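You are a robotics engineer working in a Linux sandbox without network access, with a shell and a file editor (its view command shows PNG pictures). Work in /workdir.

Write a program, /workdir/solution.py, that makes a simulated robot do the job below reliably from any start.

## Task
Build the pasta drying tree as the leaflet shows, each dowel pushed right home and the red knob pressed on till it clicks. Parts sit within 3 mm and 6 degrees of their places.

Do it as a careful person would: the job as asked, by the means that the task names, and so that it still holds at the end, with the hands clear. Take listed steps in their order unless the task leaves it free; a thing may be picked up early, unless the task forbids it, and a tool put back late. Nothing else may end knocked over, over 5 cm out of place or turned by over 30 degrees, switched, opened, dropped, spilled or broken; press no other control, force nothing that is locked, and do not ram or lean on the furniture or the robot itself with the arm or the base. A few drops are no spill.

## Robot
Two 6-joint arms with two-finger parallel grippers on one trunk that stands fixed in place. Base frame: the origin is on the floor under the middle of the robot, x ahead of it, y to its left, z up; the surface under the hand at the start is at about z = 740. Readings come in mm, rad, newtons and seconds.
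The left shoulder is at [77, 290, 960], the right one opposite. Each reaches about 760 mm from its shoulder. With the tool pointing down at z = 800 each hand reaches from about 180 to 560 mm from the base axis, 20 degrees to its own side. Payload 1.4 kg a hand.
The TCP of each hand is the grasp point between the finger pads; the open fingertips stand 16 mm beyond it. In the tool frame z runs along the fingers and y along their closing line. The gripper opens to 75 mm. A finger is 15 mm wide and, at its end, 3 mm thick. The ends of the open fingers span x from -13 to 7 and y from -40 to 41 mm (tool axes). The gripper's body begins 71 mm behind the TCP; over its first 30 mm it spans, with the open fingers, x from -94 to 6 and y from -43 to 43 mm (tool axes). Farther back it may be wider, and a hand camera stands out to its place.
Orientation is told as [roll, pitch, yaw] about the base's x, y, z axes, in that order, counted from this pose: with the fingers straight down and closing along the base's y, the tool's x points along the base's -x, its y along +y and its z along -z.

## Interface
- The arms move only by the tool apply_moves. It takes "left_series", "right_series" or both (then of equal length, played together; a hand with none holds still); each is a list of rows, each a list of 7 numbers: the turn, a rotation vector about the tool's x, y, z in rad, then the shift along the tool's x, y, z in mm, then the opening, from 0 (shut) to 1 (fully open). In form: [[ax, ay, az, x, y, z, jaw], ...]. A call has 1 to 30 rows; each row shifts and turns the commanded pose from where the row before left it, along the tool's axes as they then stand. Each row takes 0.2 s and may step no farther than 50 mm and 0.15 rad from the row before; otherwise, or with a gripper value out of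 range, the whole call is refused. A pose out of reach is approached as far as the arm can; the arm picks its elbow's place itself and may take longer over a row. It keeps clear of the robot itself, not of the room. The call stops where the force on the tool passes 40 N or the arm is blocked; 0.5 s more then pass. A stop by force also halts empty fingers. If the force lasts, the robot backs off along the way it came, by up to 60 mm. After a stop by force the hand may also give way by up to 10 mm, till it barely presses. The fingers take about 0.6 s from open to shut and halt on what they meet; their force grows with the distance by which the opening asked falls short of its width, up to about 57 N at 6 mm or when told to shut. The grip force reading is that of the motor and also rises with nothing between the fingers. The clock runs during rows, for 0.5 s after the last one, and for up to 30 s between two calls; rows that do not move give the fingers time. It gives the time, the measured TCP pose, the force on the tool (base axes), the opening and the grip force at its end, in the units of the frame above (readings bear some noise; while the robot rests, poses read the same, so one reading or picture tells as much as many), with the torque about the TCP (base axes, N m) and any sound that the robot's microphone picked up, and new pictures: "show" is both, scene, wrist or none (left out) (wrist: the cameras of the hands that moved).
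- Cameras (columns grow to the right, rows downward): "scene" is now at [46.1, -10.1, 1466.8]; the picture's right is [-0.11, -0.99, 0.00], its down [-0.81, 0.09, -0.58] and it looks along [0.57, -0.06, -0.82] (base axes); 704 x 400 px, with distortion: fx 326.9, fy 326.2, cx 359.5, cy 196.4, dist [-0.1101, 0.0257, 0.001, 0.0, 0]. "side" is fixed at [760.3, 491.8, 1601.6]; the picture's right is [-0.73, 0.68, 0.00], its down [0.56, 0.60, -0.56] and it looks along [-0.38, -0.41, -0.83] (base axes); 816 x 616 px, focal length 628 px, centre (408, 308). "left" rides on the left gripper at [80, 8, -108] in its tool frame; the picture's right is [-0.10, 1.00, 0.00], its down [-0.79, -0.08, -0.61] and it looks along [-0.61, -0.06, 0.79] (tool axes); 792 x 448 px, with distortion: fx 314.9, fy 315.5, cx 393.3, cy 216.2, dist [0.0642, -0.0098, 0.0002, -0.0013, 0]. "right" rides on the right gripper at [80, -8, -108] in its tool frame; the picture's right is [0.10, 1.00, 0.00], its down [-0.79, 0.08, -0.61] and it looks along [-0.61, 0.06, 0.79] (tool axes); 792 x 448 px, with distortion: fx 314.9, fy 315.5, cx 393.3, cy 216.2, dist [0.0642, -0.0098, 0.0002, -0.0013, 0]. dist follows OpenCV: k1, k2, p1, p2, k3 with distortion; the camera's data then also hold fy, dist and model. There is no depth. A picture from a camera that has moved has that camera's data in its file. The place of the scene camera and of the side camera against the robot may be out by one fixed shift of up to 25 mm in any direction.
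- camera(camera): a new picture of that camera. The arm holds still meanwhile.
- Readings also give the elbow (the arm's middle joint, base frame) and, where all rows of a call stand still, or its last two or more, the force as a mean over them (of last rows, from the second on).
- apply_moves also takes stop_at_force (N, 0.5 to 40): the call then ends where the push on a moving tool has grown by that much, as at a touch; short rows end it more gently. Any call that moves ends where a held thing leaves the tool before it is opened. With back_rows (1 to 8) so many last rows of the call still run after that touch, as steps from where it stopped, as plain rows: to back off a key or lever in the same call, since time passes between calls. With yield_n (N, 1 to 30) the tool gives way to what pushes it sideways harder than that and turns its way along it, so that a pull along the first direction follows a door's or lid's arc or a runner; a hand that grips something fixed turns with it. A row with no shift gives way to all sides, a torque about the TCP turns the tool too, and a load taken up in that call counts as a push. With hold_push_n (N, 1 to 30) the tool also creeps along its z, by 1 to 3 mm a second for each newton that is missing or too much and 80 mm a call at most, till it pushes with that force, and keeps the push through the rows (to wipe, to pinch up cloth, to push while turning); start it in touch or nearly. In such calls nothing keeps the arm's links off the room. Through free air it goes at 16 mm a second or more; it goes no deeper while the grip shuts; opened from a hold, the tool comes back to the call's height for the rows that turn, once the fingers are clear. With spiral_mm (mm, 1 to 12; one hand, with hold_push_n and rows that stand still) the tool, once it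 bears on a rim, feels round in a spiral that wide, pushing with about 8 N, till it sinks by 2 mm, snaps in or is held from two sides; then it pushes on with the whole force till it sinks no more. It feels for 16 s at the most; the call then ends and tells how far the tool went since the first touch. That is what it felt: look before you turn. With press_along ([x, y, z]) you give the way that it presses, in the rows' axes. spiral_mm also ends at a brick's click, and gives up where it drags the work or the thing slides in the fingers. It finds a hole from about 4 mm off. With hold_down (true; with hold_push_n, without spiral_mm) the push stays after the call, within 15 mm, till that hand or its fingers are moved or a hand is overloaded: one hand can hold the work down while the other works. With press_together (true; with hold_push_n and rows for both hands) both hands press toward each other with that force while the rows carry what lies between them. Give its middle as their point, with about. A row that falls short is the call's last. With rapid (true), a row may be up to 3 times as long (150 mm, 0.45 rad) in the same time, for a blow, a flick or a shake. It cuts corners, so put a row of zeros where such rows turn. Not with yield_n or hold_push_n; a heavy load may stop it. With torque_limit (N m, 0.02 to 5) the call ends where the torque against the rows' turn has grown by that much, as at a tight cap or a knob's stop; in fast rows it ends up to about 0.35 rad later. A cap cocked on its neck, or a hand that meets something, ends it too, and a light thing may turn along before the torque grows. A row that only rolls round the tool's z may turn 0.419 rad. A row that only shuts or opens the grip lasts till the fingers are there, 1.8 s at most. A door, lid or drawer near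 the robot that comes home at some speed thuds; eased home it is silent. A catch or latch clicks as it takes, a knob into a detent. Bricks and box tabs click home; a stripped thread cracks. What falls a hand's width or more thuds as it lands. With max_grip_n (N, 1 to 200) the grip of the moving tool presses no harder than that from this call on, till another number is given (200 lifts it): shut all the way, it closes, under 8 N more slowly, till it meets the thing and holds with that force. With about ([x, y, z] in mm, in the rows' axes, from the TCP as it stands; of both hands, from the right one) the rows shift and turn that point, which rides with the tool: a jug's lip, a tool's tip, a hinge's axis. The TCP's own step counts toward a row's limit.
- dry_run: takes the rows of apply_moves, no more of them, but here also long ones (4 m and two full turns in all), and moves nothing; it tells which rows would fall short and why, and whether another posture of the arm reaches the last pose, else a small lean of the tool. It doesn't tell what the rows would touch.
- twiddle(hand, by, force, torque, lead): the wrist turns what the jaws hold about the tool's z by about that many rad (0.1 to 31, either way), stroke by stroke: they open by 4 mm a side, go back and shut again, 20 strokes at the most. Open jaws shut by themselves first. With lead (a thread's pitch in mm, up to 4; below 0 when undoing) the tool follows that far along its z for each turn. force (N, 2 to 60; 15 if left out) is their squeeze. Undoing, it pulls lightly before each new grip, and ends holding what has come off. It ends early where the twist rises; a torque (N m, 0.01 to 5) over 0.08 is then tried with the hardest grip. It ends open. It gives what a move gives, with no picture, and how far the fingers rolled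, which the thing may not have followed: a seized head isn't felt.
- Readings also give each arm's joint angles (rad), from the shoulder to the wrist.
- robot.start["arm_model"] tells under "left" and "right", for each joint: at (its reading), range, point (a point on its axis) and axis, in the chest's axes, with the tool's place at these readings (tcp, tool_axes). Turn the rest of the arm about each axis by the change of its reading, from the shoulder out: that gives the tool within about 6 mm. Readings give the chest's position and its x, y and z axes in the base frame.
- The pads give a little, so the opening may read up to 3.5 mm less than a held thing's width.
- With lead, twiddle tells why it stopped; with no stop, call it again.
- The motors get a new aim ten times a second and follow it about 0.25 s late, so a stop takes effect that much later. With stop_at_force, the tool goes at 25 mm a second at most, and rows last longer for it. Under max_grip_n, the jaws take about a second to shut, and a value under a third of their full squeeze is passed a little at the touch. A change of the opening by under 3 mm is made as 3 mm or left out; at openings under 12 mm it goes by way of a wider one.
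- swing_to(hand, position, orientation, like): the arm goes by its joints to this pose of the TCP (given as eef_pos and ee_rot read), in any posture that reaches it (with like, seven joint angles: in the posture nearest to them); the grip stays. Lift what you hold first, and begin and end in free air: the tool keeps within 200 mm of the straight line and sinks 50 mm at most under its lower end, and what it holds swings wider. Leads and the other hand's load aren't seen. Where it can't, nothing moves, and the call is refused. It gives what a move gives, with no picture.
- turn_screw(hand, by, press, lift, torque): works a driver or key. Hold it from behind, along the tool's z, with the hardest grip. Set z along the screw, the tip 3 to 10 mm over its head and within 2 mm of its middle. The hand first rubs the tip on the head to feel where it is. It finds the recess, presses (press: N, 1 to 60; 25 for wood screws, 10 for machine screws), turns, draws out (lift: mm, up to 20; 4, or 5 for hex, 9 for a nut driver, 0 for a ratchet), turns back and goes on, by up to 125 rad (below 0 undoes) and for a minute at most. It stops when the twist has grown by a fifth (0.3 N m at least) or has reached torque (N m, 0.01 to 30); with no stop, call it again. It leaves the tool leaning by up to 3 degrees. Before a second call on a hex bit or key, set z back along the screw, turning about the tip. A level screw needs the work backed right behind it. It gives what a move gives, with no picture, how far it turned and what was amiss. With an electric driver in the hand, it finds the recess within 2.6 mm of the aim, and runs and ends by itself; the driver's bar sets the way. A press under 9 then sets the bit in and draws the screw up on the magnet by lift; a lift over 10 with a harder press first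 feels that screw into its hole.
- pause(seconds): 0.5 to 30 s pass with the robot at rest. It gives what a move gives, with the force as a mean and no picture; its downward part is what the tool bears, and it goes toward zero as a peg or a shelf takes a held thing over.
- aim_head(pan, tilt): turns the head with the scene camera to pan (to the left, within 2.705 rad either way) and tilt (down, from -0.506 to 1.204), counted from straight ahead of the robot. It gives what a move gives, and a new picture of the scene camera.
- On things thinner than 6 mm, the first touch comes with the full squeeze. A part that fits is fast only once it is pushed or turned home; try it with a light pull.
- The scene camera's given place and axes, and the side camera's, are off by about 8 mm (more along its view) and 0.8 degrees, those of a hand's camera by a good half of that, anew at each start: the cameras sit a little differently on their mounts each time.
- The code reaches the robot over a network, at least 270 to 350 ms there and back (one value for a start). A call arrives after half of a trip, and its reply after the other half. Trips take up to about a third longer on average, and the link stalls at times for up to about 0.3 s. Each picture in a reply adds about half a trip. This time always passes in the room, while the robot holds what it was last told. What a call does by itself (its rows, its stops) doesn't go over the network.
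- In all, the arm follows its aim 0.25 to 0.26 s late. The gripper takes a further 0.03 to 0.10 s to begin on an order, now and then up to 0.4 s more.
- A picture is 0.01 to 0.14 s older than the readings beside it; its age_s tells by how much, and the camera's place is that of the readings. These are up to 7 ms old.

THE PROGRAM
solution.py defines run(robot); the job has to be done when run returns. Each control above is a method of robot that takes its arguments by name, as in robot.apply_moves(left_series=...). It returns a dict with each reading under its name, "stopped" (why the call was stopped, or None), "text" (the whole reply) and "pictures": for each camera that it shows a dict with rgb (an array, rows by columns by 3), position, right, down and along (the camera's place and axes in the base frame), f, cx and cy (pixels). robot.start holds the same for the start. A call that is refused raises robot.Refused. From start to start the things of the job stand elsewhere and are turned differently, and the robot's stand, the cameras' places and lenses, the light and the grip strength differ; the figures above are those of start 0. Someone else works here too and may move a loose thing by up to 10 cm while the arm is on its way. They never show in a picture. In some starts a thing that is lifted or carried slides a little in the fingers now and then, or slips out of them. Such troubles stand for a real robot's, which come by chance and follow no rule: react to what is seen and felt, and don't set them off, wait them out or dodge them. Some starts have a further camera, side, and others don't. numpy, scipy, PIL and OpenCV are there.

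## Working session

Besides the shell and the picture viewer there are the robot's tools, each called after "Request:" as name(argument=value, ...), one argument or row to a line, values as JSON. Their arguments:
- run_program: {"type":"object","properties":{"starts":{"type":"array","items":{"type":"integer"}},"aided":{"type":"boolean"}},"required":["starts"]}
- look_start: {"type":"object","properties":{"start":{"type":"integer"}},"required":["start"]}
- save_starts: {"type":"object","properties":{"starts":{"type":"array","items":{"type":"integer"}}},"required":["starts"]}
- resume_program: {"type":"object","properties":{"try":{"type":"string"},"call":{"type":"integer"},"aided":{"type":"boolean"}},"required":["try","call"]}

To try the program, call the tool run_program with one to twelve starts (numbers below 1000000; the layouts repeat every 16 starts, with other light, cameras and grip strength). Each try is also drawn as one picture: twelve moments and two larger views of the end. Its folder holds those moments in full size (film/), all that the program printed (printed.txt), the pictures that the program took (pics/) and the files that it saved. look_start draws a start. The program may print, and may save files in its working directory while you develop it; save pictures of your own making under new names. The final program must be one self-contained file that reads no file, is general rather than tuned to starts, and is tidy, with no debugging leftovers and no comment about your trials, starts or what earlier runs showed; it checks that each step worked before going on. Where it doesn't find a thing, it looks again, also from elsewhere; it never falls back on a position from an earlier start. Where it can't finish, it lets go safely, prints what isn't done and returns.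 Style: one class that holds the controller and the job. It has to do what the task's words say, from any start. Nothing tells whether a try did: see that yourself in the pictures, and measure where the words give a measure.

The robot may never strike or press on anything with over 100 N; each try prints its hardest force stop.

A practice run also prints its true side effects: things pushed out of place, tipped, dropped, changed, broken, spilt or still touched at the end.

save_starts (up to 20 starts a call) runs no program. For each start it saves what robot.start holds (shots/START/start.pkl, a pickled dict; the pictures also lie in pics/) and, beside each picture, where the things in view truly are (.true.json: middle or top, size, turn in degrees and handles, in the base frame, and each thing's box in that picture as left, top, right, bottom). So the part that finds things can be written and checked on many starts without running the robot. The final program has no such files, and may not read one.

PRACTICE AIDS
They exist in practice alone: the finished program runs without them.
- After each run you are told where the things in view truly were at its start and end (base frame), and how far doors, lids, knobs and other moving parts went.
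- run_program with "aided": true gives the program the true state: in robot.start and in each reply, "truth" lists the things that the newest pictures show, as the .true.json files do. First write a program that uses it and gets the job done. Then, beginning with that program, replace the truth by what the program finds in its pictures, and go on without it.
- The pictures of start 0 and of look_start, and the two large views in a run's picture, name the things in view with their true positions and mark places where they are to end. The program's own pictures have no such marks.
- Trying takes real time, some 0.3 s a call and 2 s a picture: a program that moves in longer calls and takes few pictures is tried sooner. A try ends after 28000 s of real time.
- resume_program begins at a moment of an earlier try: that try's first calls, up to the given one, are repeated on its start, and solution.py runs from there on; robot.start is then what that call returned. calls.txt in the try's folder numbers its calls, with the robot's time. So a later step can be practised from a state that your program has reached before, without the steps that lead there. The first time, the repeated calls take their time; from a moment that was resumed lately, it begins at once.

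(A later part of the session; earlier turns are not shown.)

Request:
run_program(
  starts=[0,1,2,5,6,7,8,10,11,12,13,14],
  aided=true,
)

```text
start 0: the program ran to its end; ended at 923 s after 475 calls; force stops 0; side effects: dt arm0 on the floor; picture: runs/038_start0/film.png
truly, at the start (base frame, mm): pegged foot bar middle [366.0, -9.0, 768.0], turned 108.0 degrees; cross bar middle [535.0, -22.0, 755.0], turned -167.0 degrees; plain post middle [387.0, -403.0, 800.0], turned 62.0 degrees; drilled post middle [453.0, -247.0, 828.0], turned -32.0 degrees; dowel middle [279.0, 247.0, 761.0], turned -74.0 degrees; dowel middle [317.0, 259.0, 761.0], turned -74.0 degrees; dowel middle [356.0, 270.0, 761.0], turned -74.0 degrees; dowel middle [394.0, 281.0, 761.0], turned -74.0 degrees; dowel middle [433.0, 292.0, 761.0], turned -74.0 degrees; dowel middle [471.0, 304.0, 761.0], turned -74.0 degrees; dowel middle [509.0, 315.0, 761.0], turned -74.0 degrees; dowel middle [548.0, 326.0, 761.0], turned -74.0 degrees; top knob middle [312.0, -445.0, 758.0], turned -168.0 degrees; dowel rest middle [413.0, 287.0, 751.0], turned -74.0 degrees
truly, at the end (base frame, mm): pegged foot bar middle [393.0, -43.0, 768.0], turned -28.0 degrees; cross bar middle [393.0, -44.0, 755.0], turned 153.0 degrees; plain post middle [393.0, -43.0, 830.0], turned -28.0 degrees; drilled post middle [393.0, -43.0, 953.0], turned 151.0 degrees; dowel middle [17.0, 298.0, 5.0], turned 14.0 degrees; dowel middle [433.0, 31.0, 907.0], turned -118.0 degrees; dowel middle [368.0, 37.0, 922.0], turned -73.0 degrees; dowel middle [394.0, 281.0, 761.0], turned -74.0 degrees; dowel middle [433.0, 292.0, 761.0], turned -74.0 degrees; dowel middle [471.0, 304.0, 761.0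], turned -74.0 degrees; dowel middle [509.0, 315.0, 761.0], turned -74.0 degrees; dowel middle [548.0, 326.0, 761.0], turned -74.0 degrees; top knob middle [312.0, -445.0, 758.0], turned -168.0 degrees; dowel rest middle [413.0, 287.0, 751.0], turned -74.0 degrees
Trouble with the foot bar: the foot bar is not where it was
Trouble with the plain post: test drop
Trouble with the drilled post: test drop
Trouble with dowel 1: test drop

start 1: the program ran to its end; ended at 1292 s after 596 calls; force stops 0; side effects: none; picture: runs/038_start1/film.png
truly, at the start (base frame, mm): pegged foot bar middle [466.0, 67.0, 768.0], turned -33.0 degrees; cross bar middle [467.0, -266.0, 755.0], turned -76.0 degrees; plain post middle [271.0, -322.0, 800.0], turned 74.0 degrees; drilled post middle [354.0, -466.0, 828.0], turned 68.0 degrees; dowel middle [291.0, 371.0, 761.0], turned -91.0 degrees; dowel middle [331.0, 371.0, 761.0], turned -91.0 degrees; dowel middle [371.0, 370.0, 761.0], turned -91.0 degrees; dowel middle [411.0, 370.0, 761.0], turned -91.0 degrees; dowel middle [451.0, 369.0, 761.0], turned -91.0 degrees; dowel middle [491.0, 369.0, 761.0], turned -91.0 degrees; dowel middle [531.0, 368.0, 761.0], turned -91.0 degrees; dowel middle [571.0, 368.0, 761.0], turned -91.0 degrees; top knob middle [452.0, -373.0, 758.0], turned 156.0 degrees; dowel rest middle [431.0, 370.0, 751.0], turned -91.0 degrees
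truly, at the end (base frame, mm): pegged foot bar middle [402.0, -55.0, 768.0], turned -29.0 degrees; cross bar middle [402.0, -55.0, 755.0], turned -28.0 degrees; plain post middle [402.0, -55.0, 830.0], turned -30.0 degrees; drilled post middle [402.0, -55.0, 953.0], turned 149.0 degrees; dowel middle [447.0, 16.0, 907.0], turned 58.0 degrees; dowel middle [381.0, 27.0, 924.0], turned 104.0 degrees; dowel middle [371.0, 370.0, 761.0], turned -91.0 degrees; dowel middle [411.0, 370.0, 761.0], turned -91.0 degrees; dowel middle [451.0, 369.0, 761.0], turned -91.0 degrees; dowel middle [491.0, 369.0, 761.0], turned -91.0 degrees; dowel middle [531.0, 368.0, 761.0], turned -91.0 degrees; dowel middle [571.0, 368.0, 761.0], turned -91.0 degrees; top knob middle [452.0, -373.0, 758.0], turned 156.0 degrees; dowel rest middle [431.0, 370.0, 751.0], turned -91.0 degrees
Trouble with the plain post: test drop
Trouble with the plain post: the plain post has slid too far in the fingers
Trouble with the drilled post: test drop
Trouble with the drilled post: the drilled post is not where it was
Trouble with the drilled post: the drilled post has slid too far in the fingers
Trouble with dowel 1: test drop

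start 2: the program ran to its end; ended at 1176 s after 651 calls; force stops 0; side effects: none; picture: runs/038_start2/film.png
truly, at the start (base frame, mm): pegged foot bar middle [437.0, -69.0, 768.0], turned -46.0 degrees; cross bar middle [250.0, -438.0, 755.0], turned 145.0 degrees; plain post middle [260.0, 64.0, 800.0], turned 20.0 degrees; drilled post middle [299.0, -237.0, 828.0], turned 173.0 degrees; dowel middle [211.0, 246.0, 761.0], turned -94.0 degrees; dowel middle [251.0, 243.0, 761.0], turned -94.0 degrees; dowel middle [291.0, 241.0, 761.0], turned -94.0 degrees; dowel middle [330.0, 238.0, 761.0], turned -94.0 degrees; dowel middle [370.0, 235.0, 761.0], turned -94.0 degrees; dowel middle [410.0, 232.0, 761.0], turned -94.0 degrees; dowel middle [450.0, 229.0, 761.0], turned -94.0 degrees; dowel middle [490.0, 226.0, 761.0], turned -94.0 degrees; top knob middle [213.0, -96.0, 758.0], turned 90.0 degrees; dowel rest middle [350.0, 236.0, 751.0], turned -94.0 degrees
truly, at the end (base frame, mm): pegged foot bar middle [397.0, -55.0, 768.0], turned -10.0 degrees; cross bar middle [397.0, -55.0, 755.0], turned 170.0 degrees; plain post middle [356.0, -320.0, 760.0], turned 117.0 degrees; drilled post middle [299.0, -237.0, 828.0], turned 173.0 degrees; dowel middle [211.0, 246.0, 761.0], turned -94.0 degrees; dowel middle [251.0, 243.0, 761.0], turned -94.0 degrees; dowel middle [291.0, 241.0, 761.0], turned -94.0 degrees; dowel middle [330.0, 238.0, 761.0], turned -94.0 degrees; dowel middle [370.0, 235.0, 761.0], turned -94.0 degrees; dowel middle [410.0, 232.0, 761.0], turned -94.0 degrees; dowel middle [450.0, 229.0, 761.0], turned -94.0 degrees; dowel middle [490.0, 226.0, 761.0], turned -94.0 degrees; top knob middle [416.0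, -405.0, 758.0], turned 59.0 degrees; dowel rest middle [350.0, 236.0, 751.0], turned -94.0 degrees
Trouble with the plain post: test drop
Trouble with the plain post: there is no grip on the plain post
Trouble with the plain post: there is no grip on the plain post
Trouble with the plain post: there is no grip on the plain post
Trouble with the plain post: there is no grip on the plain post
Trouble with the plain post: there is no grip on the plain post
Not done: the plain post, the drilled post, dowel 1, dowel 2.

start 5: the program ran to its end; ended at 1334 s after 682 calls; force stops 0; side effects: none; picture: runs/038_start5/film.png
truly, at the start (base frame, mm): pegged foot bar middle [428.0, -106.0, 768.0], turned -83.0 degrees; cross bar middle [473.0, -514.0, 755.0], turned -83.0 degrees; plain post middle [284.0, -148.0, 800.0], turned 38.0 degrees; drilled post middle [519.0, -66.0, 828.0], turned -115.0 degrees; dowel middle [252.0, 282.0, 761.0], turned -90.0 degrees; dowel middle [292.0, 282.0, 761.0], turned -90.0 degrees; dowel middle [332.0, 282.0, 761.0], turned -90.0 degrees; dowel middle [372.0, 283.0, 761.0], turned -90.0 degrees; dowel middle [412.0, 283.0, 761.0], turned -90.0 degrees; dowel middle [452.0, 283.0, 761.0], turned -90.0 degrees; dowel middle [492.0, 284.0, 761.0], turned -90.0 degrees; dowel middle [532.0, 284.0, 761.0], turned -90.0 degrees; top knob middle [230.0, -371.0, 758.0], turned -88.0 degrees; dowel rest middle [392.0, 283.0, 751.0], turned -90.0 degrees; leaflet middle [703.0, 183.0, 873.0], turned -101.0 degrees
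truly, at the end (base frame, mm): pegged foot bar middle [400.0, -63.0, 768.0], turned -10.0 degrees; cross bar middle [400.0, -63.0, 755.0], turned -10.0 degrees; plain post middle [399.0, -63.0, 830.0], turned 171.0 degrees; drilled post middle [391.0, -375.0, 760.0], turned 47.0 degrees; dowel middle [252.0, 282.0, 761.0], turned -90.0 degrees; dowel middle [292.0, 282.0, 761.0], turned -90.0 degrees; dowel middle [332.0, 282.0, 761.0], turned -90.0 degrees; dowel middle [372.0, 283.0, 761.0], turned -90.0 degrees; dowel middle [412.0, 283.0, 761.0], turned -90.0 degrees; dowel middle [452.0, 283.0, 761.0], turned -90.0 degrees; dowel middle [492.0, 284.0, 761.0], turned -90.0 degrees; dowel middle [532.0, 284.0, 761.0], turned -90.0 degrees; top knob middle [230.0, -371.0, 758.0], turned -88.0 degrees; dowel rest middle [392.0, 283.0, 751.0], turned -90.0 degrees
Trouble with the foot bar: test drop
Trouble with the foot bar: test drop
Trouble with the foot bar: the plain post is not where it was
Trouble with the foot bar: the plain post is not where it was
Trouble with the plain post: the plain post is not where it was
Trouble with the drilled post: no hand reaches the drilled post
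Trouble with the drilled post: no hand reaches the drilled post
Trouble with the drilled post: there is no grip on the drilled post
Trouble with the drilled post: there is no grip on the drilled post
Trouble with the drilled post: there is no grip on the drilled post
Trouble with the drilled post: there is no grip on the drilled post
Not done: the drilled post, dowel 1, dowel 2.

start 6: the program ran to its end; ended at 1192 s after 465 calls; force stops 0; side effects: none; picture: runs/038_start6/film.png
truly, at the start (base frame, mm): pegged foot bar middle [488.0, -121.0, 768.0], turned 106.0 degrees; cross bar middle [440.0, -501.0, 755.0], turned -94.0 degrees; plain post middle [641.0, -268.0, 800.0], turned 68.0 degrees; drilled post middle [457.0, -355.0, 828.0], turned -178.0 degrees; dowel middle [386.0, 144.0, 761.0], turned -75.0 degrees; dowel middle [424.0, 154.0, 761.0], turned -75.0 degrees; dowel middle [463.0, 164.0, 761.0], turned -75.0 degrees; dowel middle [502.0, 174.0, 761.0], turned -75.0 degrees; dowel middle [540.0, 185.0, 761.0], turned -75.0 degrees; dowel middle [579.0, 195.0, 761.0], turned -75.0 degrees; dowel middle [618.0, 205.0, 761.0], turned -75.0 degrees; dowel middle [657.0, 215.0, 761.0], turned -75.0 degrees; top knob middle [374.0, -306.0, 758.0], turned -54.0 degrees; dowel rest middle [521.0, 180.0, 751.0], turned -75.0 degrees
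truly, at the end (base frame, mm): pegged foot bar middle [433.0, -117.0, 768.0], turned 140.0 degrees; cross bar middle [433.0, -117.0, 755.0], turned -40.0 degrees; plain post middle [433.0, -116.0, 830.0], turned 140.0 degrees; drilled post middle [437.0, -182.0, 785.0], turned 45.0 degrees; dowel middle [386.0, 144.0, 761.0], turned -75.0 degrees; dowel middle [424.0, 154.0, 761.0], turned -75.0 degrees; dowel middle [463.0, 164.0, 761.0], turned -75.0 degrees; dowel middle [502.0, 174.0, 761.0], turned -75.0 degrees; dowel middle [540.0, 185.0, 761.0], turned -75.0 degrees; dowel middle [579.0, 195.0, 761.0], turned -75.0 degrees; dowel middle [618.0, 205.0, 761.0], turned -75.0 degrees; dowel middle [657.0, 215.0, 761.0], turned -75.0 degrees; top knob middle [390.0, -417.0, 758.0], turned -86.0 degrees
Trouble with the plain post: test drop
Trouble with the drilled post: test drop
Trouble with the drilled post: the drilled post is nowhere to be seen
Trouble with the drilled post: the drilled post is nowhere to be seen
Trouble with the drilled post: the drilled post is nowhere to be seen
Trouble with the drilled post: the drilled post is nowhere to be seen
Trouble with the drilled post: the drilled post is nowhere to be seen
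Not done: the drilled post, dowel 1, dowel 2.

start 7: the program ran to its end; ended at 964 s after 465 calls; force stops 0; side effects: none; picture: runs/038_start7/film.png
truly, at the start (base frame, mm): pegged foot bar middle [445.0, 172.0, 768.0], turned -161.0 degrees; cross bar middle [511.0, -222.0, 755.0], turned -117.0 degrees; plain post middle [289.0, 24.0, 800.0], turned -126.0 degrees; drilled post middle [236.0, -247.0, 828.0], turned -137.0 degrees; dowel middle [233.0, 371.0, 761.0], turned -94.0 degrees; dowel middle [272.0, 368.0, 761.0], turned -94.0 degrees; dowel middle [312.0, 366.0, 761.0], turned -94.0 degrees; dowel middle [352.0, 363.0, 761.0], turned -94.0 degrees; dowel middle [392.0, 360.0, 761.0], turned -94.0 degrees; dowel middle [432.0, 358.0, 761.0], turned -94.0 degrees; dowel middle [472.0, 355.0, 761.0], turned -94.0 degrees; dowel middle [512.0, 353.0, 761.0], turned -94.0 degrees; top knob middle [360.0, -371.0, 758.0], turned 38.0 degrees; dowel rest middle [372.0, 362.0, 751.0], turned -94.0 degrees
truly, at the end (base frame, mm): pegged foot bar middle [391.0, -42.0, 768.0], turned -27.0 degrees; cross bar middle [391.0, -42.0, 755.0], turned 153.0 degrees; plain post middle [391.0, -42.0, 830.0], turned 152.0 degrees; drilled post middle [391.0, -42.0, 953.0], turned 150.0 degrees; dowel middle [432.0, 31.0, 907.0], turned 61.0 degrees; dowel middle [368.0, 39.0, 924.0], turned 105.0 degrees; dowel middle [313.0, 366.0, 761.0], turned -94.0 degrees; dowel middle [353.0, 363.0, 761.0], turned -94.0 degrees; dowel middle [393.0, 360.0, 761.0], turned -94.0 degrees; dowel middle [433.0, 358.0, 761.0], turned -94.0 degrees; dowel middle [472.0, 355.0, 761.0], turned -94.0 degrees; dowel middle [512.0, 353.0, 761.0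], turned -94.0 degrees; top knob middle [360.0, -371.0, 758.0], turned 38.0 degrees; dowel rest middle [373.0, 362.0, 751.0], turned -94.0 degrees
Trouble with the foot bar: test drop
Trouble with the drilled post: test drop
Trouble with dowel 1: test drop

start 8: the program ran to its end; ended at 496 s after 159 calls; force stops 0; side effects: none; picture: runs/038_start8/film.png
truly, at the start (base frame, mm): pegged foot bar middle [345.0, 106.0, 768.0], turned -87.0 degrees; cross bar middle [452.0, -124.0, 755.0], turned -95.0 degrees; plain post middle [239.0, 40.0, 800.0], turned 87.0 degrees; drilled post middle [442.0, -274.0, 828.0], turned -148.0 degrees; dowel middle [254.0, 418.0, 761.0], turned -90.0 degrees; dowel middle [294.0, 418.0, 761.0], turned -90.0 degrees; dowel middle [334.0, 418.0, 761.0], turned -90.0 degrees; dowel middle [374.0, 418.0, 761.0], turned -90.0 degrees; dowel middle [414.0, 419.0, 761.0], turned -90.0 degrees; dowel middle [454.0, 419.0, 761.0], turned -90.0 degrees; dowel middle [494.0, 419.0, 761.0], turned -90.0 degrees; dowel middle [534.0, 420.0, 761.0], turned -90.0 degrees; top knob middle [222.0, -304.0, 758.0], turned -100.0 degrees; dowel rest middle [394.0, 419.0, 751.0], turned -90.0 degrees
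truly, at the end (base frame, mm): pegged foot bar middle [409.0, -54.0, 768.0], turned -159.0 degrees; cross bar middle [408.0, -54.0, 755.0], turned 21.0 degrees; plain post middle [253.0, -36.0, 760.0], turned -152.0 degrees; drilled post middle [442.0, -274.0, 828.0], turned -148.0 degrees; dowel middle [254.0, 418.0, 761.0], turned -90.0 degrees; dowel middle [294.0, 418.0, 761.0], turned -90.0 degrees; dowel middle [334.0, 418.0, 761.0], turned -90.0 degrees; dowel middle [374.0, 418.0, 761.0], turned -90.0 degrees; dowel middle [414.0, 419.0, 761.0], turned -90.0 degrees; dowel middle [454.0, 419.0, 761.0], turned -90.0 degrees; dowel middle [494.0, 419.0, 761.0], turned -90.0 degrees; dowel middle [534.0, 420.0, 761.0], turned -90.0 degrees; top knob middle [222.0, -304.0, 758.0], turned -100.0 degrees; dowel rest middle [394.0, 419.0, 751.0], turned -90.0 degrees
Trouble with the plain post: test drop
Trouble with the plain post: no hand reaches the plain post
Trouble with the plain post: no hand reaches the plain post
Trouble with the plain post: no hand reaches the plain post
Trouble with the plain post: no hand reaches the plain post
Trouble with the plain post: no hand reaches the plain post
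Not done: the plain post, the drilled post, dowel 1, dowel 2.

start 10: the program ran to its end; ended at 454 s after 173 calls; force stops 0; side effects: none; picture: runs/038_start10/film.png
truly, at the start (base frame, mm): pegged foot bar middle [610.0, 108.0, 768.0], turned -162.0 degrees; cross bar middle [456.0, -114.0, 755.0], turned -153.0 degrees; plain post middle [400.0, 165.0, 800.0], turned -64.0 degrees; drilled post middle [269.0, -208.0, 828.0], turned -80.0 degrees; dowel middle [325.0, 392.0, 761.0], turned -103.0 degrees; dowel middle [364.0, 382.0, 761.0], turned -103.0 degrees; dowel middle [403.0, 373.0, 761.0], turned -103.0 degrees; dowel middle [442.0, 364.0, 761.0], turned -103.0 degrees; dowel middle [481.0, 355.0, 761.0], turned -103.0 degrees; dowel middle [520.0, 345.0, 761.0], turned -103.0 degrees; dowel middle [559.0, 336.0, 761.0], turned -103.0 degrees; dowel middle [597.0, 327.0, 761.0], turned -103.0 degrees; top knob middle [364.0, -323.0, 758.0], turned -161.0 degrees; dowel rest middle [461.0, 359.0, 751.0], turned -103.0 degrees
truly, at the end (base frame, mm): pegged foot bar middle [402.0, -54.0, 768.0], turned 139.0 degrees; cross bar middle [402.0, -53.0, 755.0], turned 139.0 degrees; plain post middle [347.0, 59.0, 781.0], turned -66.0 degrees; drilled post middle [269.0, -208.0, 828.0], turned -80.0 degrees; dowel middle [325.0, 392.0, 761.0], turned -103.0 degrees; dowel middle [364.0, 382.0, 761.0], turned -103.0 degrees; dowel middle [403.0, 373.0, 761.0], turned -103.0 degrees; dowel middle [442.0, 364.0, 761.0], turned -103.0 degrees; dowel middle [481.0, 355.0, 761.0], turned -103.0 degrees; dowel middle [520.0, 345.0, 761.0], turned -103.0 degrees; dowel middle [559.0, 336.0, 761.0], turned -103.0 degrees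; dowel middle [597.0, 327.0, 761.0], turned -103.0 degrees; top knob middle [364.0, -323.0, 758.0], turned -161.0 degrees; dowel rest middle [461.0, 359.0, 751.0], turned -103.0 degrees; ribbed roller middle [287.0, -785.0, 766.0], turned -90.0 degrees; smooth roller middle [352.0, -785.0, 766.0], turned -90.0 degrees
Trouble with the plain post: test drop
Trouble with the plain post: the plain post is not where it was
Trouble with the plain post: the plain post is not where it was
Trouble with the plain post: the plain post is not where it was
Trouble with the plain post: the plain post is not where it was
Trouble with the plain post: the plain post is not where it was
Not done: the plain post, the drilled post, dowel 1, dowel 2.

start 11: the program ran to its end; ended at 312 s after 64 calls; force stops 0; side effects: none; picture: runs/038_start11/film.png
truly, at the start (base frame, mm): pegged foot bar middle [585.0, -194.0, 768.0], turned -6.0 degrees; cross bar middle [304.0, -257.0, 755.0], turned -171.0 degrees; plain post middle [407.0, -93.0, 800.0], turned 93.0 degrees; drilled post middle [565.0, -70.0, 828.0], turned -4.0 degrees; dowel middle [335.0, 422.0, 761.0], turned -110.0 degrees; dowel middle [372.0, 409.0, 761.0], turned -110.0 degrees; dowel middle [410.0, 395.0, 761.0], turned -110.0 degrees; dowel middle [447.0, 381.0, 761.0], turned -110.0 degrees; dowel middle [485.0, 368.0, 761.0], turned -110.0 degrees; dowel middle [523.0, 354.0, 761.0], turned -110.0 degrees; dowel middle [560.0, 340.0, 761.0], turned -110.0 degrees; dowel middle [598.0, 327.0, 761.0], turned -110.0 degrees; top knob middle [431.0, -295.0, 758.0], turned 6.0 degrees; dowel rest middle [466.0, 374.0, 751.0], turned -110.0 degrees
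truly, at the end (base frame, mm): pegged foot bar middle [585.0, -194.0, 768.0], turned -6.0 degrees; cross bar middle [304.0, -257.0, 755.0], turned -171.0 degrees; plain post middle [407.0, -93.0, 800.0], turned 93.0 degrees; drilled post middle [613.0, -12.0, 760.0], turned -8.0 degrees; dowel middle [335.0, 422.0, 761.0], turned -110.0 degrees; dowel middle [372.0, 409.0, 761.0], turned -110.0 degrees; dowel middle [410.0, 395.0, 761.0], turned -110.0 degrees; dowel middle [447.0, 381.0, 761.0], turned -110.0 degrees; dowel middle [485.0, 368.0, 761.0], turned -110.0 degrees; dowel middle [523.0, 354.0, 761.0], turned -110.0 degrees; dowel middle [560.0, 340.0, 761.0], turned -110.0 degrees; dowel middle [598.0, 327.0, 761.0], turned -110.0 degrees; top knob middle [431.0, -295.0, 758.0], turned 6.0 degrees; dowel rest middle [466.0, 374.0, 751.0], turned -110.0 degrees
Trouble with the foot bar: test drop
Trouble with the foot bar: no hand reaches the drilled post
Trouble with the foot bar: no hand reaches the drilled post
Trouble with the foot bar: no hand reaches the drilled post
Trouble with the foot bar: no hand reaches the drilled post
Trouble with the foot bar: no hand reaches the drilled post
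Not done: the foot bar, the cross bar, the plain post, the drilled post, dowel 1, dowel 2.

start 12: the program ran to its end; ended at 1469 s after 839 calls; force stops 0; side effects: none; picture: runs/038_start12/film.png
truly, at the start (base frame, mm): pegged foot bar middle [382.0, 135.0, 768.0], turned 135.0 degrees; cross bar middle [582.0, -138.0, 755.0], turned 176.0 degrees; plain post middle [240.0, -167.0, 800.0], turned -77.0 degrees; drilled post middle [303.0, -93.0, 828.0], turned -100.0 degrees; dowel middle [278.0, 427.0, 761.0], turned -104.0 degrees; dowel middle [317.0, 417.0, 761.0], turned -104.0 degrees; dowel middle [356.0, 407.0, 761.0], turned -104.0 degrees; dowel middle [395.0, 398.0, 761.0], turned -104.0 degrees; dowel middle [433.0, 388.0, 761.0], turned -104.0 degrees; dowel middle [472.0, 378.0, 761.0], turned -104.0 degrees; dowel middle [511.0, 368.0, 761.0], turned -104.0 degrees; dowel middle [550.0, 358.0, 761.0], turned -104.0 degrees; top knob middle [411.0, -214.0, 758.0], turned -150.0 degrees; dowel rest middle [414.0, 393.0, 751.0], turned -104.0 degrees; leaflet middle [715.0, 295.0, 873.0], turned -93.0 degrees
truly, at the end (base frame, mm): pegged foot bar middle [385.0, -68.0, 768.0], turned 130.0 degrees; cross bar middle [386.0, -68.0, 755.0], turned 130.0 degrees; plain post middle [385.0, -68.0, 830.0], turned -49.0 degrees; drilled post middle [430.0, -290.0, 760.0], turned -113.0 degrees; dowel middle [278.0, 427.0, 761.0], turned -104.0 degrees; dowel middle [317.0, 417.0, 761.0], turned -104.0 degrees; dowel middle [356.0, 407.0, 761.0], turned -104.0 degrees; dowel middle [395.0, 398.0, 761.0], turned -104.0 degrees; dowel middle [433.0, 388.0, 761.0], turned -104.0 degrees; dowel middle [472.0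, 378.0, 761.0], turned -104.0 degrees; dowel middle [511.0, 368.0, 761.0], turned -104.0 degrees; dowel middle [550.0, 358.0, 761.0], turned -104.0 degrees; top knob middle [473.0, -410.0, 758.0], turned 166.0 degrees; dowel rest middle [414.0, 393.0, 751.0], turned -104.0 degrees
Trouble with the foot bar: test drop
Trouble with the plain post: test drop
Trouble with the drilled post: there is no grip on the drilled post
Trouble with the drilled post: there is no grip on the drilled post
Trouble with the drilled post: there is no grip on the drilled post
Trouble with the drilled post: there is no grip on the drilled post
Trouble with the drilled post: there is no grip on the drilled post
Trouble with the drilled post: there is no grip on the drilled post
Not done: the drilled post, dowel 1, dowel 2.

start 13: the program ran to its end; ended at 1130 s after 577 calls; force stops 0; side effects: none; picture: runs/038_start13/film.png
truly, at the start (base frame, mm): pegged foot bar middle [446.0, 132.0, 768.0], turned -158.0 degrees; cross bar middle [232.0, 102.0, 755.0], turned -172.0 degrees; plain post middle [350.0, -288.0, 800.0], turned 79.0 degrees; drilled post middle [421.0, -121.0, 828.0], turned 178.0 degrees; dowel middle [239.0, 438.0, 761.0], turned -85.0 degrees; dowel middle [279.0, 442.0, 761.0], turned -85.0 degrees; dowel middle [319.0, 446.0, 761.0], turned -85.0 degrees; dowel middle [359.0, 449.0, 761.0], turned -85.0 degrees; dowel middle [398.0, 453.0, 761.0], turned -85.0 degrees; dowel middle [438.0, 457.0, 761.0], turned -85.0 degrees; dowel middle [478.0, 460.0, 761.0], turned -85.0 degrees; dowel middle [518.0, 464.0, 761.0], turned -85.0 degrees; top knob middle [279.0, -185.0, 758.0], turned -66.0 degrees; dowel rest middle [378.0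, 451.0, 751.0], turned -85.0 degrees
truly, at the end (base frame, mm): pegged foot bar middle [394.0, -62.0, 768.0], turned -151.0 degrees; cross bar middle [394.0, -62.0, 755.0], turned -151.0 degrees; plain post middle [385.0, -259.0, 760.0], turned -6.0 degrees; drilled post middle [468.0, -348.0, 760.0], turned -54.0 degrees; dowel middle [239.0, 438.0, 761.0], turned -85.0 degrees; dowel middle [279.0, 442.0, 761.0], turned -85.0 degrees; dowel middle [319.0, 446.0, 761.0], turned -85.0 degrees; dowel middle [359.0, 449.0, 761.0], turned -85.0 degrees; dowel middle [398.0, 453.0, 761.0], turned -85.0 degrees; dowel middle [438.0, 457.0, 761.0], turned -85.0 degrees; dowel middle [478.0, 460.0, 761.0], turned -85.0 degrees; dowel middle [518.0, 464.0, 761.0], turned -85.0 degrees; top knob middle [288.0, -384.0, 758.0], turned -127.0 degrees; dowel rest middle [378.0, 451.0, 751.0], turned -85.0 degrees; ribbed roller middle [237.0, -835.0, 766.0], turned -90.0 degrees; smooth roller middle [302.0, -835.0, 766.0], turned -90.0 degrees
Trouble with the foot bar: test drop
Trouble with the plain post: test drop
Trouble with the plain post: there is no grip on the plain post
Trouble with the plain post: there is no grip on the plain post
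Trouble with the plain post: there is no grip on the plain post
Trouble with the plain post: there is no grip on the plain post
Trouble with the plain post: the plain post is not where it was
Not done: the plain post, the drilled post, dowel 1, dowel 2.

start 14: the program ran to its end; ended at 548 s after 209 calls; force stops 0; side effects: none; picture: runs/038_start14/film.png
truly, at the start (base frame, mm): pegged foot bar middle [416.0, -83.0, 768.0], turned -149.0 degrees; cross bar middle [695.0, -25.0, 755.0], turned 39.0 degrees; plain post middle [376.0, -235.0, 800.0], turned 158.0 degrees; drilled post middle [581.0, -225.0, 828.0], turned -35.0 degrees; dowel middle [363.0, 466.0, 761.0], turned -101.0 degrees; dowel middle [403.0, 458.0, 761.0], turned -101.0 degrees; dowel middle [442.0, 451.0, 761.0], turned -101.0 degrees; dowel middle [481.0, 443.0, 761.0], turned -101.0 degrees; dowel middle [520.0, 435.0, 761.0], turned -101.0 degrees; dowel middle [560.0, 427.0, 761.0], turned -101.0 degrees; dowel middle [599.0, 420.0, 761.0], turned -101.0 degrees; dowel middle [638.0, 412.0, 761.0], turned -101.0 degrees; top knob middle [441.0, -403.0, 758.0], turned -134.0 degrees; dowel rest middle [501.0, 439.0, 751.0], turned -101.0 degrees
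truly, at the end (base frame, mm): pegged foot bar middle [413.0, -53.0, 768.0], turned -140.0 degrees; cross bar middle [413.0, -53.0, 755.0], turned 40.0 degrees; plain post middle [413.0, -53.0, 830.0], turned -140.0 degrees; drilled post middle [831.0, -187.0, 760.0], turned 149.0 degrees; dowel middle [363.0, 466.0, 761.0], turned -101.0 degrees; dowel middle [403.0, 458.0, 761.0], turned -101.0 degrees; dowel middle [442.0, 451.0, 761.0], turned -101.0 degrees; dowel middle [481.0, 443.0, 761.0], turned -101.0 degrees; dowel middle [520.0, 435.0, 761.0], turned -101.0 degrees; dowel middle [560.0, 427.0, 761.0], turned -101.0 degrees; dowel middle [599.0, 420.0, 761.0], turned -101.0 degrees; dowel middle [638.0, 412.0, 761.0], turned -101.0 degrees; top knob middle [441.0, -403.0, 758.0], turned -134.0 degrees; dowel rest middle [501.0, 439.0, 751.0], turned -101.0 degrees; ribbed roller middle [337.0, -835.0, 766.0], turned -90.0 degrees
Trouble with the foot bar: test drop
Trouble with the drilled post: test drop
Trouble with the drilled post: the right arm does not reach
Trouble with the drilled post: no hand reaches the drilled post
Trouble with the drilled post: no hand reaches the drilled post
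Trouble with the drilled post: no hand reaches the drilled post
Trouble with the drilled post: no hand reaches the drilled post
Not done: the drilled post, dowel 1, dowel 2.
```

```bash
cd /workdir/runs; for s in 0 1 2 5 6 7 8 10 11 12 13 14; do echo "== $s"; grep -E 'FAIL|TEXT|SLID|DROP|LYING|GRIP (plain|drilled|dowel)' 038_start$s/notes.txt | cut -c1-210 | awk '{k=$0; sub(/^\[[0-9]+ [0-9]+s\] /,"",k); if (!(k in seen)) print; seen[k]=1}' | head -17; done
```

```text
== 0
[10 16s] LYING [] [] []
[17 47s] FAIL the foot bar RuntimeError('the foot bar is not where it was') confirm:1359 < take_hold:1416 < take_hold:1999 < pick_up:1455 < fetch:1556 < lay_foot:1795
[89 175s] GRIP plain right p8 [-0.  0. 68.] cost 0.4
[103 202s] DROP plain [ 498. -320.  957.] 0.0
[103 202s] FAIL the plain post RuntimeError('test drop') travel:2064 < bring:1667 < mount:1675 < add_part:1810
[108 213s] LYING [('plain post', [549.0, -345.0, 760.0], 103.0, 90)] [('plain', array([ 532., -353.,  760.]), array([0.98, 0.21, 0.  ]))] []
[115 229s] GRIP plain right p88 [-4.  4. 47.] cost 4.7
[134 266s] GRIP plain right p88 [-4.  4. 63.] cost 3.7
[153 297s] GRIP plain right p64 [-3.  3. 49.] cost 2.9
[196 375s] GRIP drilled right p32 [ -0.  -3. 137.] cost 1.2
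[210 399s] TEXT ['heard: thud']
[211 401s] DROP drilled [ 452. -145. 1005.] 0.0
[211 401s] FAIL the drilled post RuntimeError('test drop') travel:2064 < bring:1667 < mount:1675 < add_part:1810
[216 412s] LYING [('drilled post', [304.0, -324.0, 760.0], 66.0, 90)] [('drilled', array([ 300., -328.,  760.]), array([-0.91,  0.42, -0.  ]))] []
[221 426s] GRIP drilled right p88 [  4.  -4. 117.] cost 7.8
[240 460s] GRIP drilled right p64 [  3.  -3. 151.] cost 4.4
[281 529s] GRIP drilled right p60 [  4.   0. 160.] cost 0.7
== 1
[10 16s] LYING [] [] []
[55 109s] SLID cross [-0.8 -1.8 -3.9] [-3.3  2.4 -0.4] 0.32
[84 161s] GRIP plain right p8 [ 0.  0. 68.] cost 0.5
[96 187s] DROP plain [ 324. -282.  869.] 0.0
[96 187s] FAIL the plain post RuntimeError('test drop') travel:2064 < bring:1667 < mount:1675 < add_part:1810
[101 197s] LYING [('plain post', [342.0, -274.0, 760.0], 129.0, 90)] [('plain', array([ 337., -282.,  760.]), array([0.78, 0.62, 0.  ]))] []
[106 209s] GRIP plain right p64 [ 3. -3. 65.] cost 1.7
[125 246s] GRIP plain right p56 [ 3. -3. 50.] cost 3.8
[139 274s] SLID plain [-9.8  6.7 -8.8] [-2.6 -0.2  6.3] 0.63
[139 274s] FAIL the plain post RuntimeError('the plain post has slid too far in the fingers') check_grip:1452 < line_up:1581 < enter:1621 < mount:1681 < add_part:1810
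[156 317s] LYING [('plain post', [357.0, -315.0, 760.0], 129.0, 90)] [('plain', array([ 352., -323.,  760.]), array([0.78, 0.62, 0.  ]))] []
[161 329s] GRIP plain right p56 [ 3. -3. 66.] cost 3.8
[198 404s] GRIP drilled right p24 [  1.   1. 138.] cost 0.4
[211 433s] DROP drilled [ 439. -331.  980.] 0.0
[211 433s] FAIL the drilled post RuntimeError('test drop') travel:2064 < bring:1667 < mount:1675 < add_part:1810
[216 443s] LYING [('drilled post', [432.0, -271.0, 768.0], -163.0, 85)] [('drilled', array([ 439., -279.,  760.]), array([-0.15,  0.99,  0.  ]))] []
[221 456s] GRIP drilled right p88 [  4.   4. 133.] cost 4.6
== 2
[10 17s] LYING [] [] []
[106 189s] GRIP plain right p16 [-1. -1. 68.] cost 0.3
[122 222s] DROP plain [336.  13. 879.] 0.0
[122 222s] FAIL the plain post RuntimeError('test drop') travel:2064 < bring:1667 < mount:1675 < add_part:1810
[127 234s] LYING [('plain post', [315.0, 31.0, 760.0], 60.0, 90)] [('plain', array([298.,  39., 760.]), array([-0.87,  0.49, -0.  ]))] []
[133 254s] GRIP plain right p88 [-4.  4. 47.] cost 4.9
[154 304s] GRIP plain right p64 [-3.  3. 49.] cost 2.3
[174 337s] GRIP plain right p64 [-3.  3. 65.] cost 1.9
[192 366s] SLID plain [ 5.  -5.   0.1] [-2.9 -2.9 -0. ] 1.00
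[195 372s] GRIP plain right p64 [-3.  3. 65.] cost 1.8
[215 404s] GRIP plain right p64 [-3.  3. 49.] cost 1.9
[234 435s] FAIL the plain post RuntimeError('there is no grip on the plain post') fetch:1559 < bring:1665 < mount:1675 < add_part:1810
[236 442s] LYING [('plain post', [357.0, -319.0, 760.0], 119.0, 90)] [('plain', array([ 350., -320.,  760.]), array([0.86, 0.5 , 0.  ]))] []
[242 456s] GRIP plain right p64 [ 3. -3. 65.] cost 1.8
[342 636s] GRIP plain right p64 [ 3. -3. 65.] cost 1.7
[442 807s] LYING [('plain post', [357.0, -319.0, 760.0], 119.0, 90)] [('plain', array([ 351., -320.,  760.]), array([0.87, 0.5 , 0.  ]))] []
[551 996s] LYING [('plain post', [357.0, -320.0, 760.0], 118.0, 90)] [('plain', array([ 351., -320.,  760.]), array([0.88, 0.48, 0.  ]))] []
== 5
[10 16s] LYING [] [] []
[14 33s] GRIP drilled right p24 [  1.  -1. 138.] cost 0.1
[26 58s] DROP drilled [ 429. -340.  930.] 0.0
[26 58s] FAIL the foot bar RuntimeError('test drop') travel:2064 < set_down:1479 < put_aside:1512 < clear_site:1780 < lay_foot:1788
[31 68s] LYING [] [('drilled', array([ 551., -294.,  760.]), array([-0.87,  0.49,  0.  ]))] []
[35 78s] GRIP plain right p16 [ 1. -0. 68.] cost 0.3
[46 103s] DROP plain [ 331. -210.  846.] 0.0
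[51 113s] LYING [('plain post', [311.0, -239.0, 760.0], 9.0, 90)] [('drilled', array([ 548., -294.,  760.]), array([-0.88,  0.48, -0.  ])), ('plain', array([ 309., -241.,  760.]), array([-0.15,  0.99,  0.  ]))]
[59 138s] GRIP plain right p64 [ 4. -0. 65.] cost 2.0
[71 174s] FAIL the foot bar RuntimeError('the plain post is not where it was') confirm:1359 < check_load:1439 < pick_up:1458 < put_aside:1511 < clear_site:1780 < lay_foot:1788
[86 203s] LYING [('plain post', [312.0, -239.0, 760.0], 9.0, 90)] [('drilled', array([ 547., -296.,  760.]), array([-0.88,  0.48, -0.  ])), ('plain', array([ 307., -223.,  760.]), array([-0.15,  0.99,  0.  ]))]
[90 212s] GRIP plain right p56 [-3. -3. 66.] cost 2.0
[92 226s] FAIL the foot bar RuntimeError('the plain post is not where it was') confirm:1359 < take_hold:1416 < take_hold:1999 < pick_up:1455 < put_aside:1511 < clear_site:1780 < lay_foot:1788
[95 237s] LYING [('plain post', [312.0, -239.0, 760.0], 9.0, 90)] [('drilled', array([ 547., -296.,  760.]), array([-0.88,  0.48, -0.  ])), ('plain', array([ 310., -244.,  760.]), array([-0.15,  0.99,  0.  ]))]
[103 262s] GRIP plain right p56 [-0. -4. 66.] cost 2.0
[195 428s] GRIP plain right p48 [-0. -4. 66.] cost 1.9
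[206 454s] FAIL the plain post RuntimeError('the plain post is not where it was') confirm:1359 < check_load:1439 < pick_up:1458 < fetch:1556 < bring:1665 < mount:1675 < add_part:1810
== 6
[10 15s] LYING [] [] []
[97 179s] GRIP plain right p32 [ 0.  3. 67.] cost 0.4
[110 204s] DROP plain [ 567. -183.  880.] 0.0
[110 204s] FAIL the plain post RuntimeError('test drop') travel:2064 < bring:1667 < mount:1675 < add_part:1810
[115 216s] LYING [('plain post', [549.0, -292.0, 760.0], -94.0, 90)] [('plain', array([ 552., -284.,  760.]), array([-1.  ,  0.07, -0.  ]))] []
[120 227s] GRIP plain right p72 [-3. -3. 65.] cost 5.4
[144 271s] GRIP plain right p48 [-3. -3. 82.] cost 3.4
[188 355s] GRIP drilled right p24 [  1.   1. 138.] cost 0.8
[201 384s] DROP drilled [ 436. -255.  982.] 0.0
[201 384s] FAIL the drilled post RuntimeError('test drop') travel:2064 < bring:1667 < mount:1675 < add_part:1810
[221 442s] LYING [('drilled post', [437.0, -182.0, 785.0], 45.0, 73)] [] ['drilled']
[257 554s] FAIL the drilled post RuntimeError('the drilled post is nowhere to be seen') make_sure:1326 < fetch:1553 < bring:1665 < mount:1675 < add_part:1810
== 7
[10 17s] LYING [] [] []
[14 35s] GRIP plain right p16 [-1.  0. 68.] cost 0.3
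[28 79s] DROP plain [348. -46. 880.] 0.0
[28 79s] FAIL the foot bar RuntimeError('test drop') travel:2064 < set_down:1479 < put_aside:1512 < clear_site:1780 < lay_foot:1788
[33 91s] LYING [('plain post', [339.0, -12.0, 760.0], -126.0, 90)] [('plain', array([348., -19., 760.]), array([-0.81,  0.59, -0.  ]))] []
[41 121s] GRIP plain right p64 [-0. -4. 65.] cost 2.2
[128 288s] GRIP plain right p56 [-0. -4. 50.] cost 2.9
[169 376s] GRIP drilled right p24 [  1.   1. 138.] cost 0.9
[183 404s] DROP drilled [ 315. -210.  984.] 0.0
[183 404s] FAIL the drilled post RuntimeError('test drop') travel:2064 < bring:1667 < mount:1675 < add_part:1810
[188 417s] LYING [('drilled post', [253.0, -327.0, 760.0], -29.0, 90)] [('drilled', array([ 255., -326.,  760.]), array([ 0.22,  0.98, -0.  ]))] []
[193 432s] GRIP drilled right p48 [ -4.   0. 136.] cost 2.2
[238 542s] GRIP drilled right p60 [ -3.  -3. 116.] cost 0.6
[253 577s] GRIP drilled right p60 [ -0.  -4. 130.] cost 0.7
[267 604s] GRIP drilled right p60 [  4.   0. 160.] cost 0.8
[282 636s] GRIP drilled right p68 [  5.   0. 160.] cost 0.2
[295 655s] GRIP drilled right p68 [ 3.  3. 55.] cost 1.1
== 8
[10 16s] LYING [] [] []
[74 154s] SLID cross [ 1.5  1.2 -5. ] [ 5.  -1.8  0.2] 0.43
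[102 202s] GRIP plain right p8 [-1.  0. 68.] cost 0.3
[115 235s] DROP plain [393. -55. 898.] 0.0
[115 235s] FAIL the plain post RuntimeError('test drop') travel:2064 < bring:1667 < mount:1675 < add_part:1810
[120 248s] LYING [('plain post', [253.0, -36.0, 760.0], -152.0, 90)] [('plain', array([261., -34., 760.]), array([0.91, 0.41, 0.  ]))] []
[126 260s] FAIL the plain post RuntimeError('no hand reaches the plain post') tow:1538 < tow:1962 < put_aside:1510 < fetch:1558 < bring:1665 < mount:1675 < add_part:1810
[128 298s] LYING [('plain post', [253.0, -36.0, 760.0], -152.0, 90)] [('plain', array([255., -37., 760.]), array([-0.91, -0.41, -0.  ]))] []
[136 348s] LYING [('plain post', [253.0, -36.0, 760.0], -152.0, 90)] [('plain', array([254., -37., 761.]), array([-0.91, -0.41, -0.  ]))] []
== 10
[10 17s] LYING [] [] []
[101 201s] GRIP plain right p32 [ 0.  3. 67.] cost 0.3
[116 237s] DROP plain [417.  -4. 900.] 0.0
[116 237s] FAIL the plain post RuntimeError('test drop') travel:2064 < bring:1667 < mount:1675 < add_part:1810
[121 250s] LYING [('plain post', [347.0, 59.0, 781.0], -66.0, 69)] [('plain', array([359.,  68., 760.]), array([0.93, 0.37, 0.  ]))] []
[127 270s] GRIP plain left p64 [ 3. -3. 49.] cost 2.6
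[129 279s] FAIL the plain post RuntimeError('the plain post is not where it was') confirm:1359 < take_hold:1416 < take_hold:1999 < pick_up:1455 < fetch:1556 < bring:1665 < mount:1675
[131 287s] LYING [('plain post', [347.0, 59.0, 781.0], -66.0, 69)] [('plain', array([359.,  69., 760.]), array([ 0.93,  0.36, -0.  ]))] []
[140 320s] FAIL the plain post RuntimeError('the plain post is not where it was') inspect:1319 < make_sure:1328 < fetch:1553 < bring:1665 < mount:1675 < add_part:1810
[142 332s] LYING [('plain post', [347.0, 59.0, 781.0], -66.0, 69)] [] []
[164 417s] LYING [('plain post', [347.0, 59.0, 781.0], -66.0, 69)] [('plain', array([360.,  69., 760.]), array([ 0.93,  0.36, -0.  ]))] []
== 11
[10 16s] LYING [] [] []
[15 35s] GRIP drilled right p32 [ -2.  -2. 137.] cost 0.2
[30 62s] DROP drilled [ 565. -144.  973.] 0.0
[30 62s] FAIL the foot bar RuntimeError('test drop') travel:2064 < set_down:1479 < put_aside:1512 < clear_site:1780 < lay_foot:1788
[35 74s] LYING [('drilled post', [613.0, -12.0, 760.0], -8.0, 90)] [('drilled', array([603., -15., 760.]), array([0.14, 0.99, 0.  ]))] []
[39 84s] FAIL the foot bar RuntimeError('no hand reaches the drilled post') tow:1538 < tow:1962 < put_aside:1510 < clear_site:1780 < lay_foot:1788
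[41 123s] LYING [('drilled post', [613.0, -12.0, 760.0], -8.0, 90)] [('drilled', array([604., -17., 760.]), array([0.14, 0.99, 0.  ]))] []
[47 170s] LYING [('drilled post', [613.0, -12.0, 760.0], -8.0, 90)] [('drilled', array([604., -16., 760.]), array([0.14, 0.99, 0.  ]))] []
[53 217s] LYING [('drilled post', [613.0, -12.0, 760.0], -8.0, 90)] [('drilled', array([604., -16., 760.]), array([ 0.14,  0.99, -0.  ]))] []
== 12
[10 17s] LYING [] [] []
[15 42s] GRIP drilled right p16 [  1.  -1. 138.] cost 0.0
[27 68s] DROP drilled [ 411. -258.  956.] 0.0
[27 68s] FAIL the foot bar RuntimeError('test drop') travel:2064 < set_down:1479 < put_aside:1512 < clear_site:1780 < lay_foot:1788
[32 79s] LYING [('drilled post', [327.0, -355.0, 760.0], -85.0, 90)] [('drilled', array([ 339., -349.,  760.]), array([0.93, 0.38, 0.  ]))] []
[128 264s] GRIP plain left p16 [-1.  0. 68.] cost 0.3
[142 286s] DROP plain [ 313. -152.  878.] 0.0
[142 286s] FAIL the plain post RuntimeError('test drop') travel:2064 < bring:1667 < mount:1675 < add_part:1810
[148 300s] LYING [('plain post', [264.0, -208.0, 760.0], -69.0, 90), ('drilled post', [327.0, -355.0, 760.0], -85.0, 90)] [('drilled', array([ 337., -351.,  760.]), array([0.93, 0.38, 0.  ])), ('plain', array([
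[153 313s] GRIP plain right p88 [-4. -4. 63.] cost 3.9
[172 353s] GRIP plain right p64 [-3. -3. 65.] cost 2.4
[210 435s] GRIP drilled right p72 [ -5.   0. 119.] cost 6.0
[231 482s] GRIP drilled right p72 [ -5.   0. 135.] cost 5.2
[310 604s] FAIL the drilled post RuntimeError('there is no grip on the drilled post') fetch:1559 < bring:1665 < mount:1675 < add_part:1810
[312 610s] LYING [('drilled post', [430.0, -288.0, 760.0], -115.0, 90)] [('drilled', array([ 440., -289.,  760.]), array([-0.99,  0.14,  0.  ]))] []
[414 779s] LYING [('drilled post', [430.0, -289.0, 760.0], -114.0, 90)] [('drilled', array([ 441., -290.,  760.]), array([-0.99,  0.13,  0.  ]))] []
[519 952s] LYING [('drilled post', [429.0, -288.0, 760.0], -114.0, 90)] [('drilled', array([ 440., -289.,  760.]), array([-0.99,  0.11,  0.  ]))] []
== 13
[10 17s] LYING [] [] []
[15 41s] GRIP drilled right p16 [  1.   1. 138.] cost 0.0
[28 69s] DROP drilled [ 455. -204.  920.] 0.0
[28 69s] FAIL the foot bar RuntimeError('test drop') travel:2064 < set_down:1479 < put_aside:1512 < clear_site:1780 < lay_foot:1788
[33 80s] LYING [('drilled post', [482.0, -216.0, 760.0], -145.0, 90)] [('drilled', array([ 482., -207.,  760.]), array([-0.58,  0.82,  0.  ]))] []
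[37 92s] GRIP drilled right p88 [  4.  -4. 133.] cost 4.0
[70 161s] SLID knob [-3.7 -0.2  4.7] [0.4 1.2 0.3] 1.00
[153 324s] GRIP plain right p8 [-0.  0. 68.] cost 0.5
[164 346s] DROP plain [ 391. -164.  878.] 0.0
[164 346s] FAIL the plain post RuntimeError('test drop') travel:2064 < bring:1667 < mount:1675 < add_part:1810
[169 357s] LYING [('plain post', [279.0, -210.0, 760.0], -10.0, 90), ('drilled post', [468.0, -348.0, 760.0], -54.0, 90)] [('drilled', array([ 470., -344.,  760.]), array([ 0.8 ,  0.59, -0.  ])), ('plain', arra
[174 369s] GRIP plain right p88 [ 5.  0. 63.] cost 7.1
[191 405s] GRIP plain right p72 [ 5.  0. 65.] cost 5.2
[209 438s] GRIP plain right p72 [ 5.  0. 65.] cost 5.1
[267 539s] FAIL the plain post RuntimeError('there is no grip on the plain post') fetch:1559 < bring:1665 < mount:1675 < add_part:1810
[269 545s] LYING [('plain post', [335.0, -293.0, 760.0], -9.0, 90), ('drilled post', [468.0, -348.0, 760.0], -54.0, 90)] [('drilled', array([ 470., -345.,  760.]), array([ 0.8 ,  0.59, -0.  ])), ('plain', array
[371 734s] LYING [('plain post', [336.0, -294.0, 760.0], -8.0, 90), ('drilled post', [468.0, -348.0, 760.0], -54.0, 90)] [('drilled', array([ 470., -344.,  760.]), array([ 0.8 ,  0.59, -0.  ])), ('plain', array
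== 14
[10 16s] LYING [] [] []
[14 34s] GRIP plain right p16 [ 1.  1. 68.] cost 0.3
[25 63s] DROP plain [ 436. -289.  849.] 0.0
[25 63s] FAIL the foot bar RuntimeError('test drop') travel:2064 < set_down:1479 < put_aside:1512 < clear_site:1780 < lay_foot:1788
[117 226s] GRIP plain right p8 [ 0.  0. 68.] cost 0.5
[162 295s] GRIP drilled right p24 [ -2.   0. 138.] cost 1.2
[174 320s] DROP drilled [ 453.  -70. 1035.] 0.0
[174 320s] FAIL the drilled post RuntimeError('test drop') travel:2064 < bring:1667 < mount:1675 < add_part:1810
[176 324s] FAIL the drilled post RuntimeError('the right arm does not reach') slide:1174 < let_go:1463 < give_back:1836 < recover:1848 < <lambda>:1989
[178 331s] LYING [('drilled post', [831.0, -187.0, 760.0], 149.0, 90)] [('drilled', array([ 826., -177.,  760.]), array([0.5 , 0.87, 0.  ]))] []
[184 348s] FAIL the drilled post RuntimeError('no hand reaches the drilled post') tow:1538 < tow:1962 < put_aside:1510 < fetch:1558 < bring:1665 < mount:1675 < add_part:1810
[186 386s] LYING [('drilled post', [831.0, -187.0, 760.0], 149.0, 90)] [('drilled', array([ 825., -178.,  760.]), array([0.5 , 0.87, 0.  ]))] []
```

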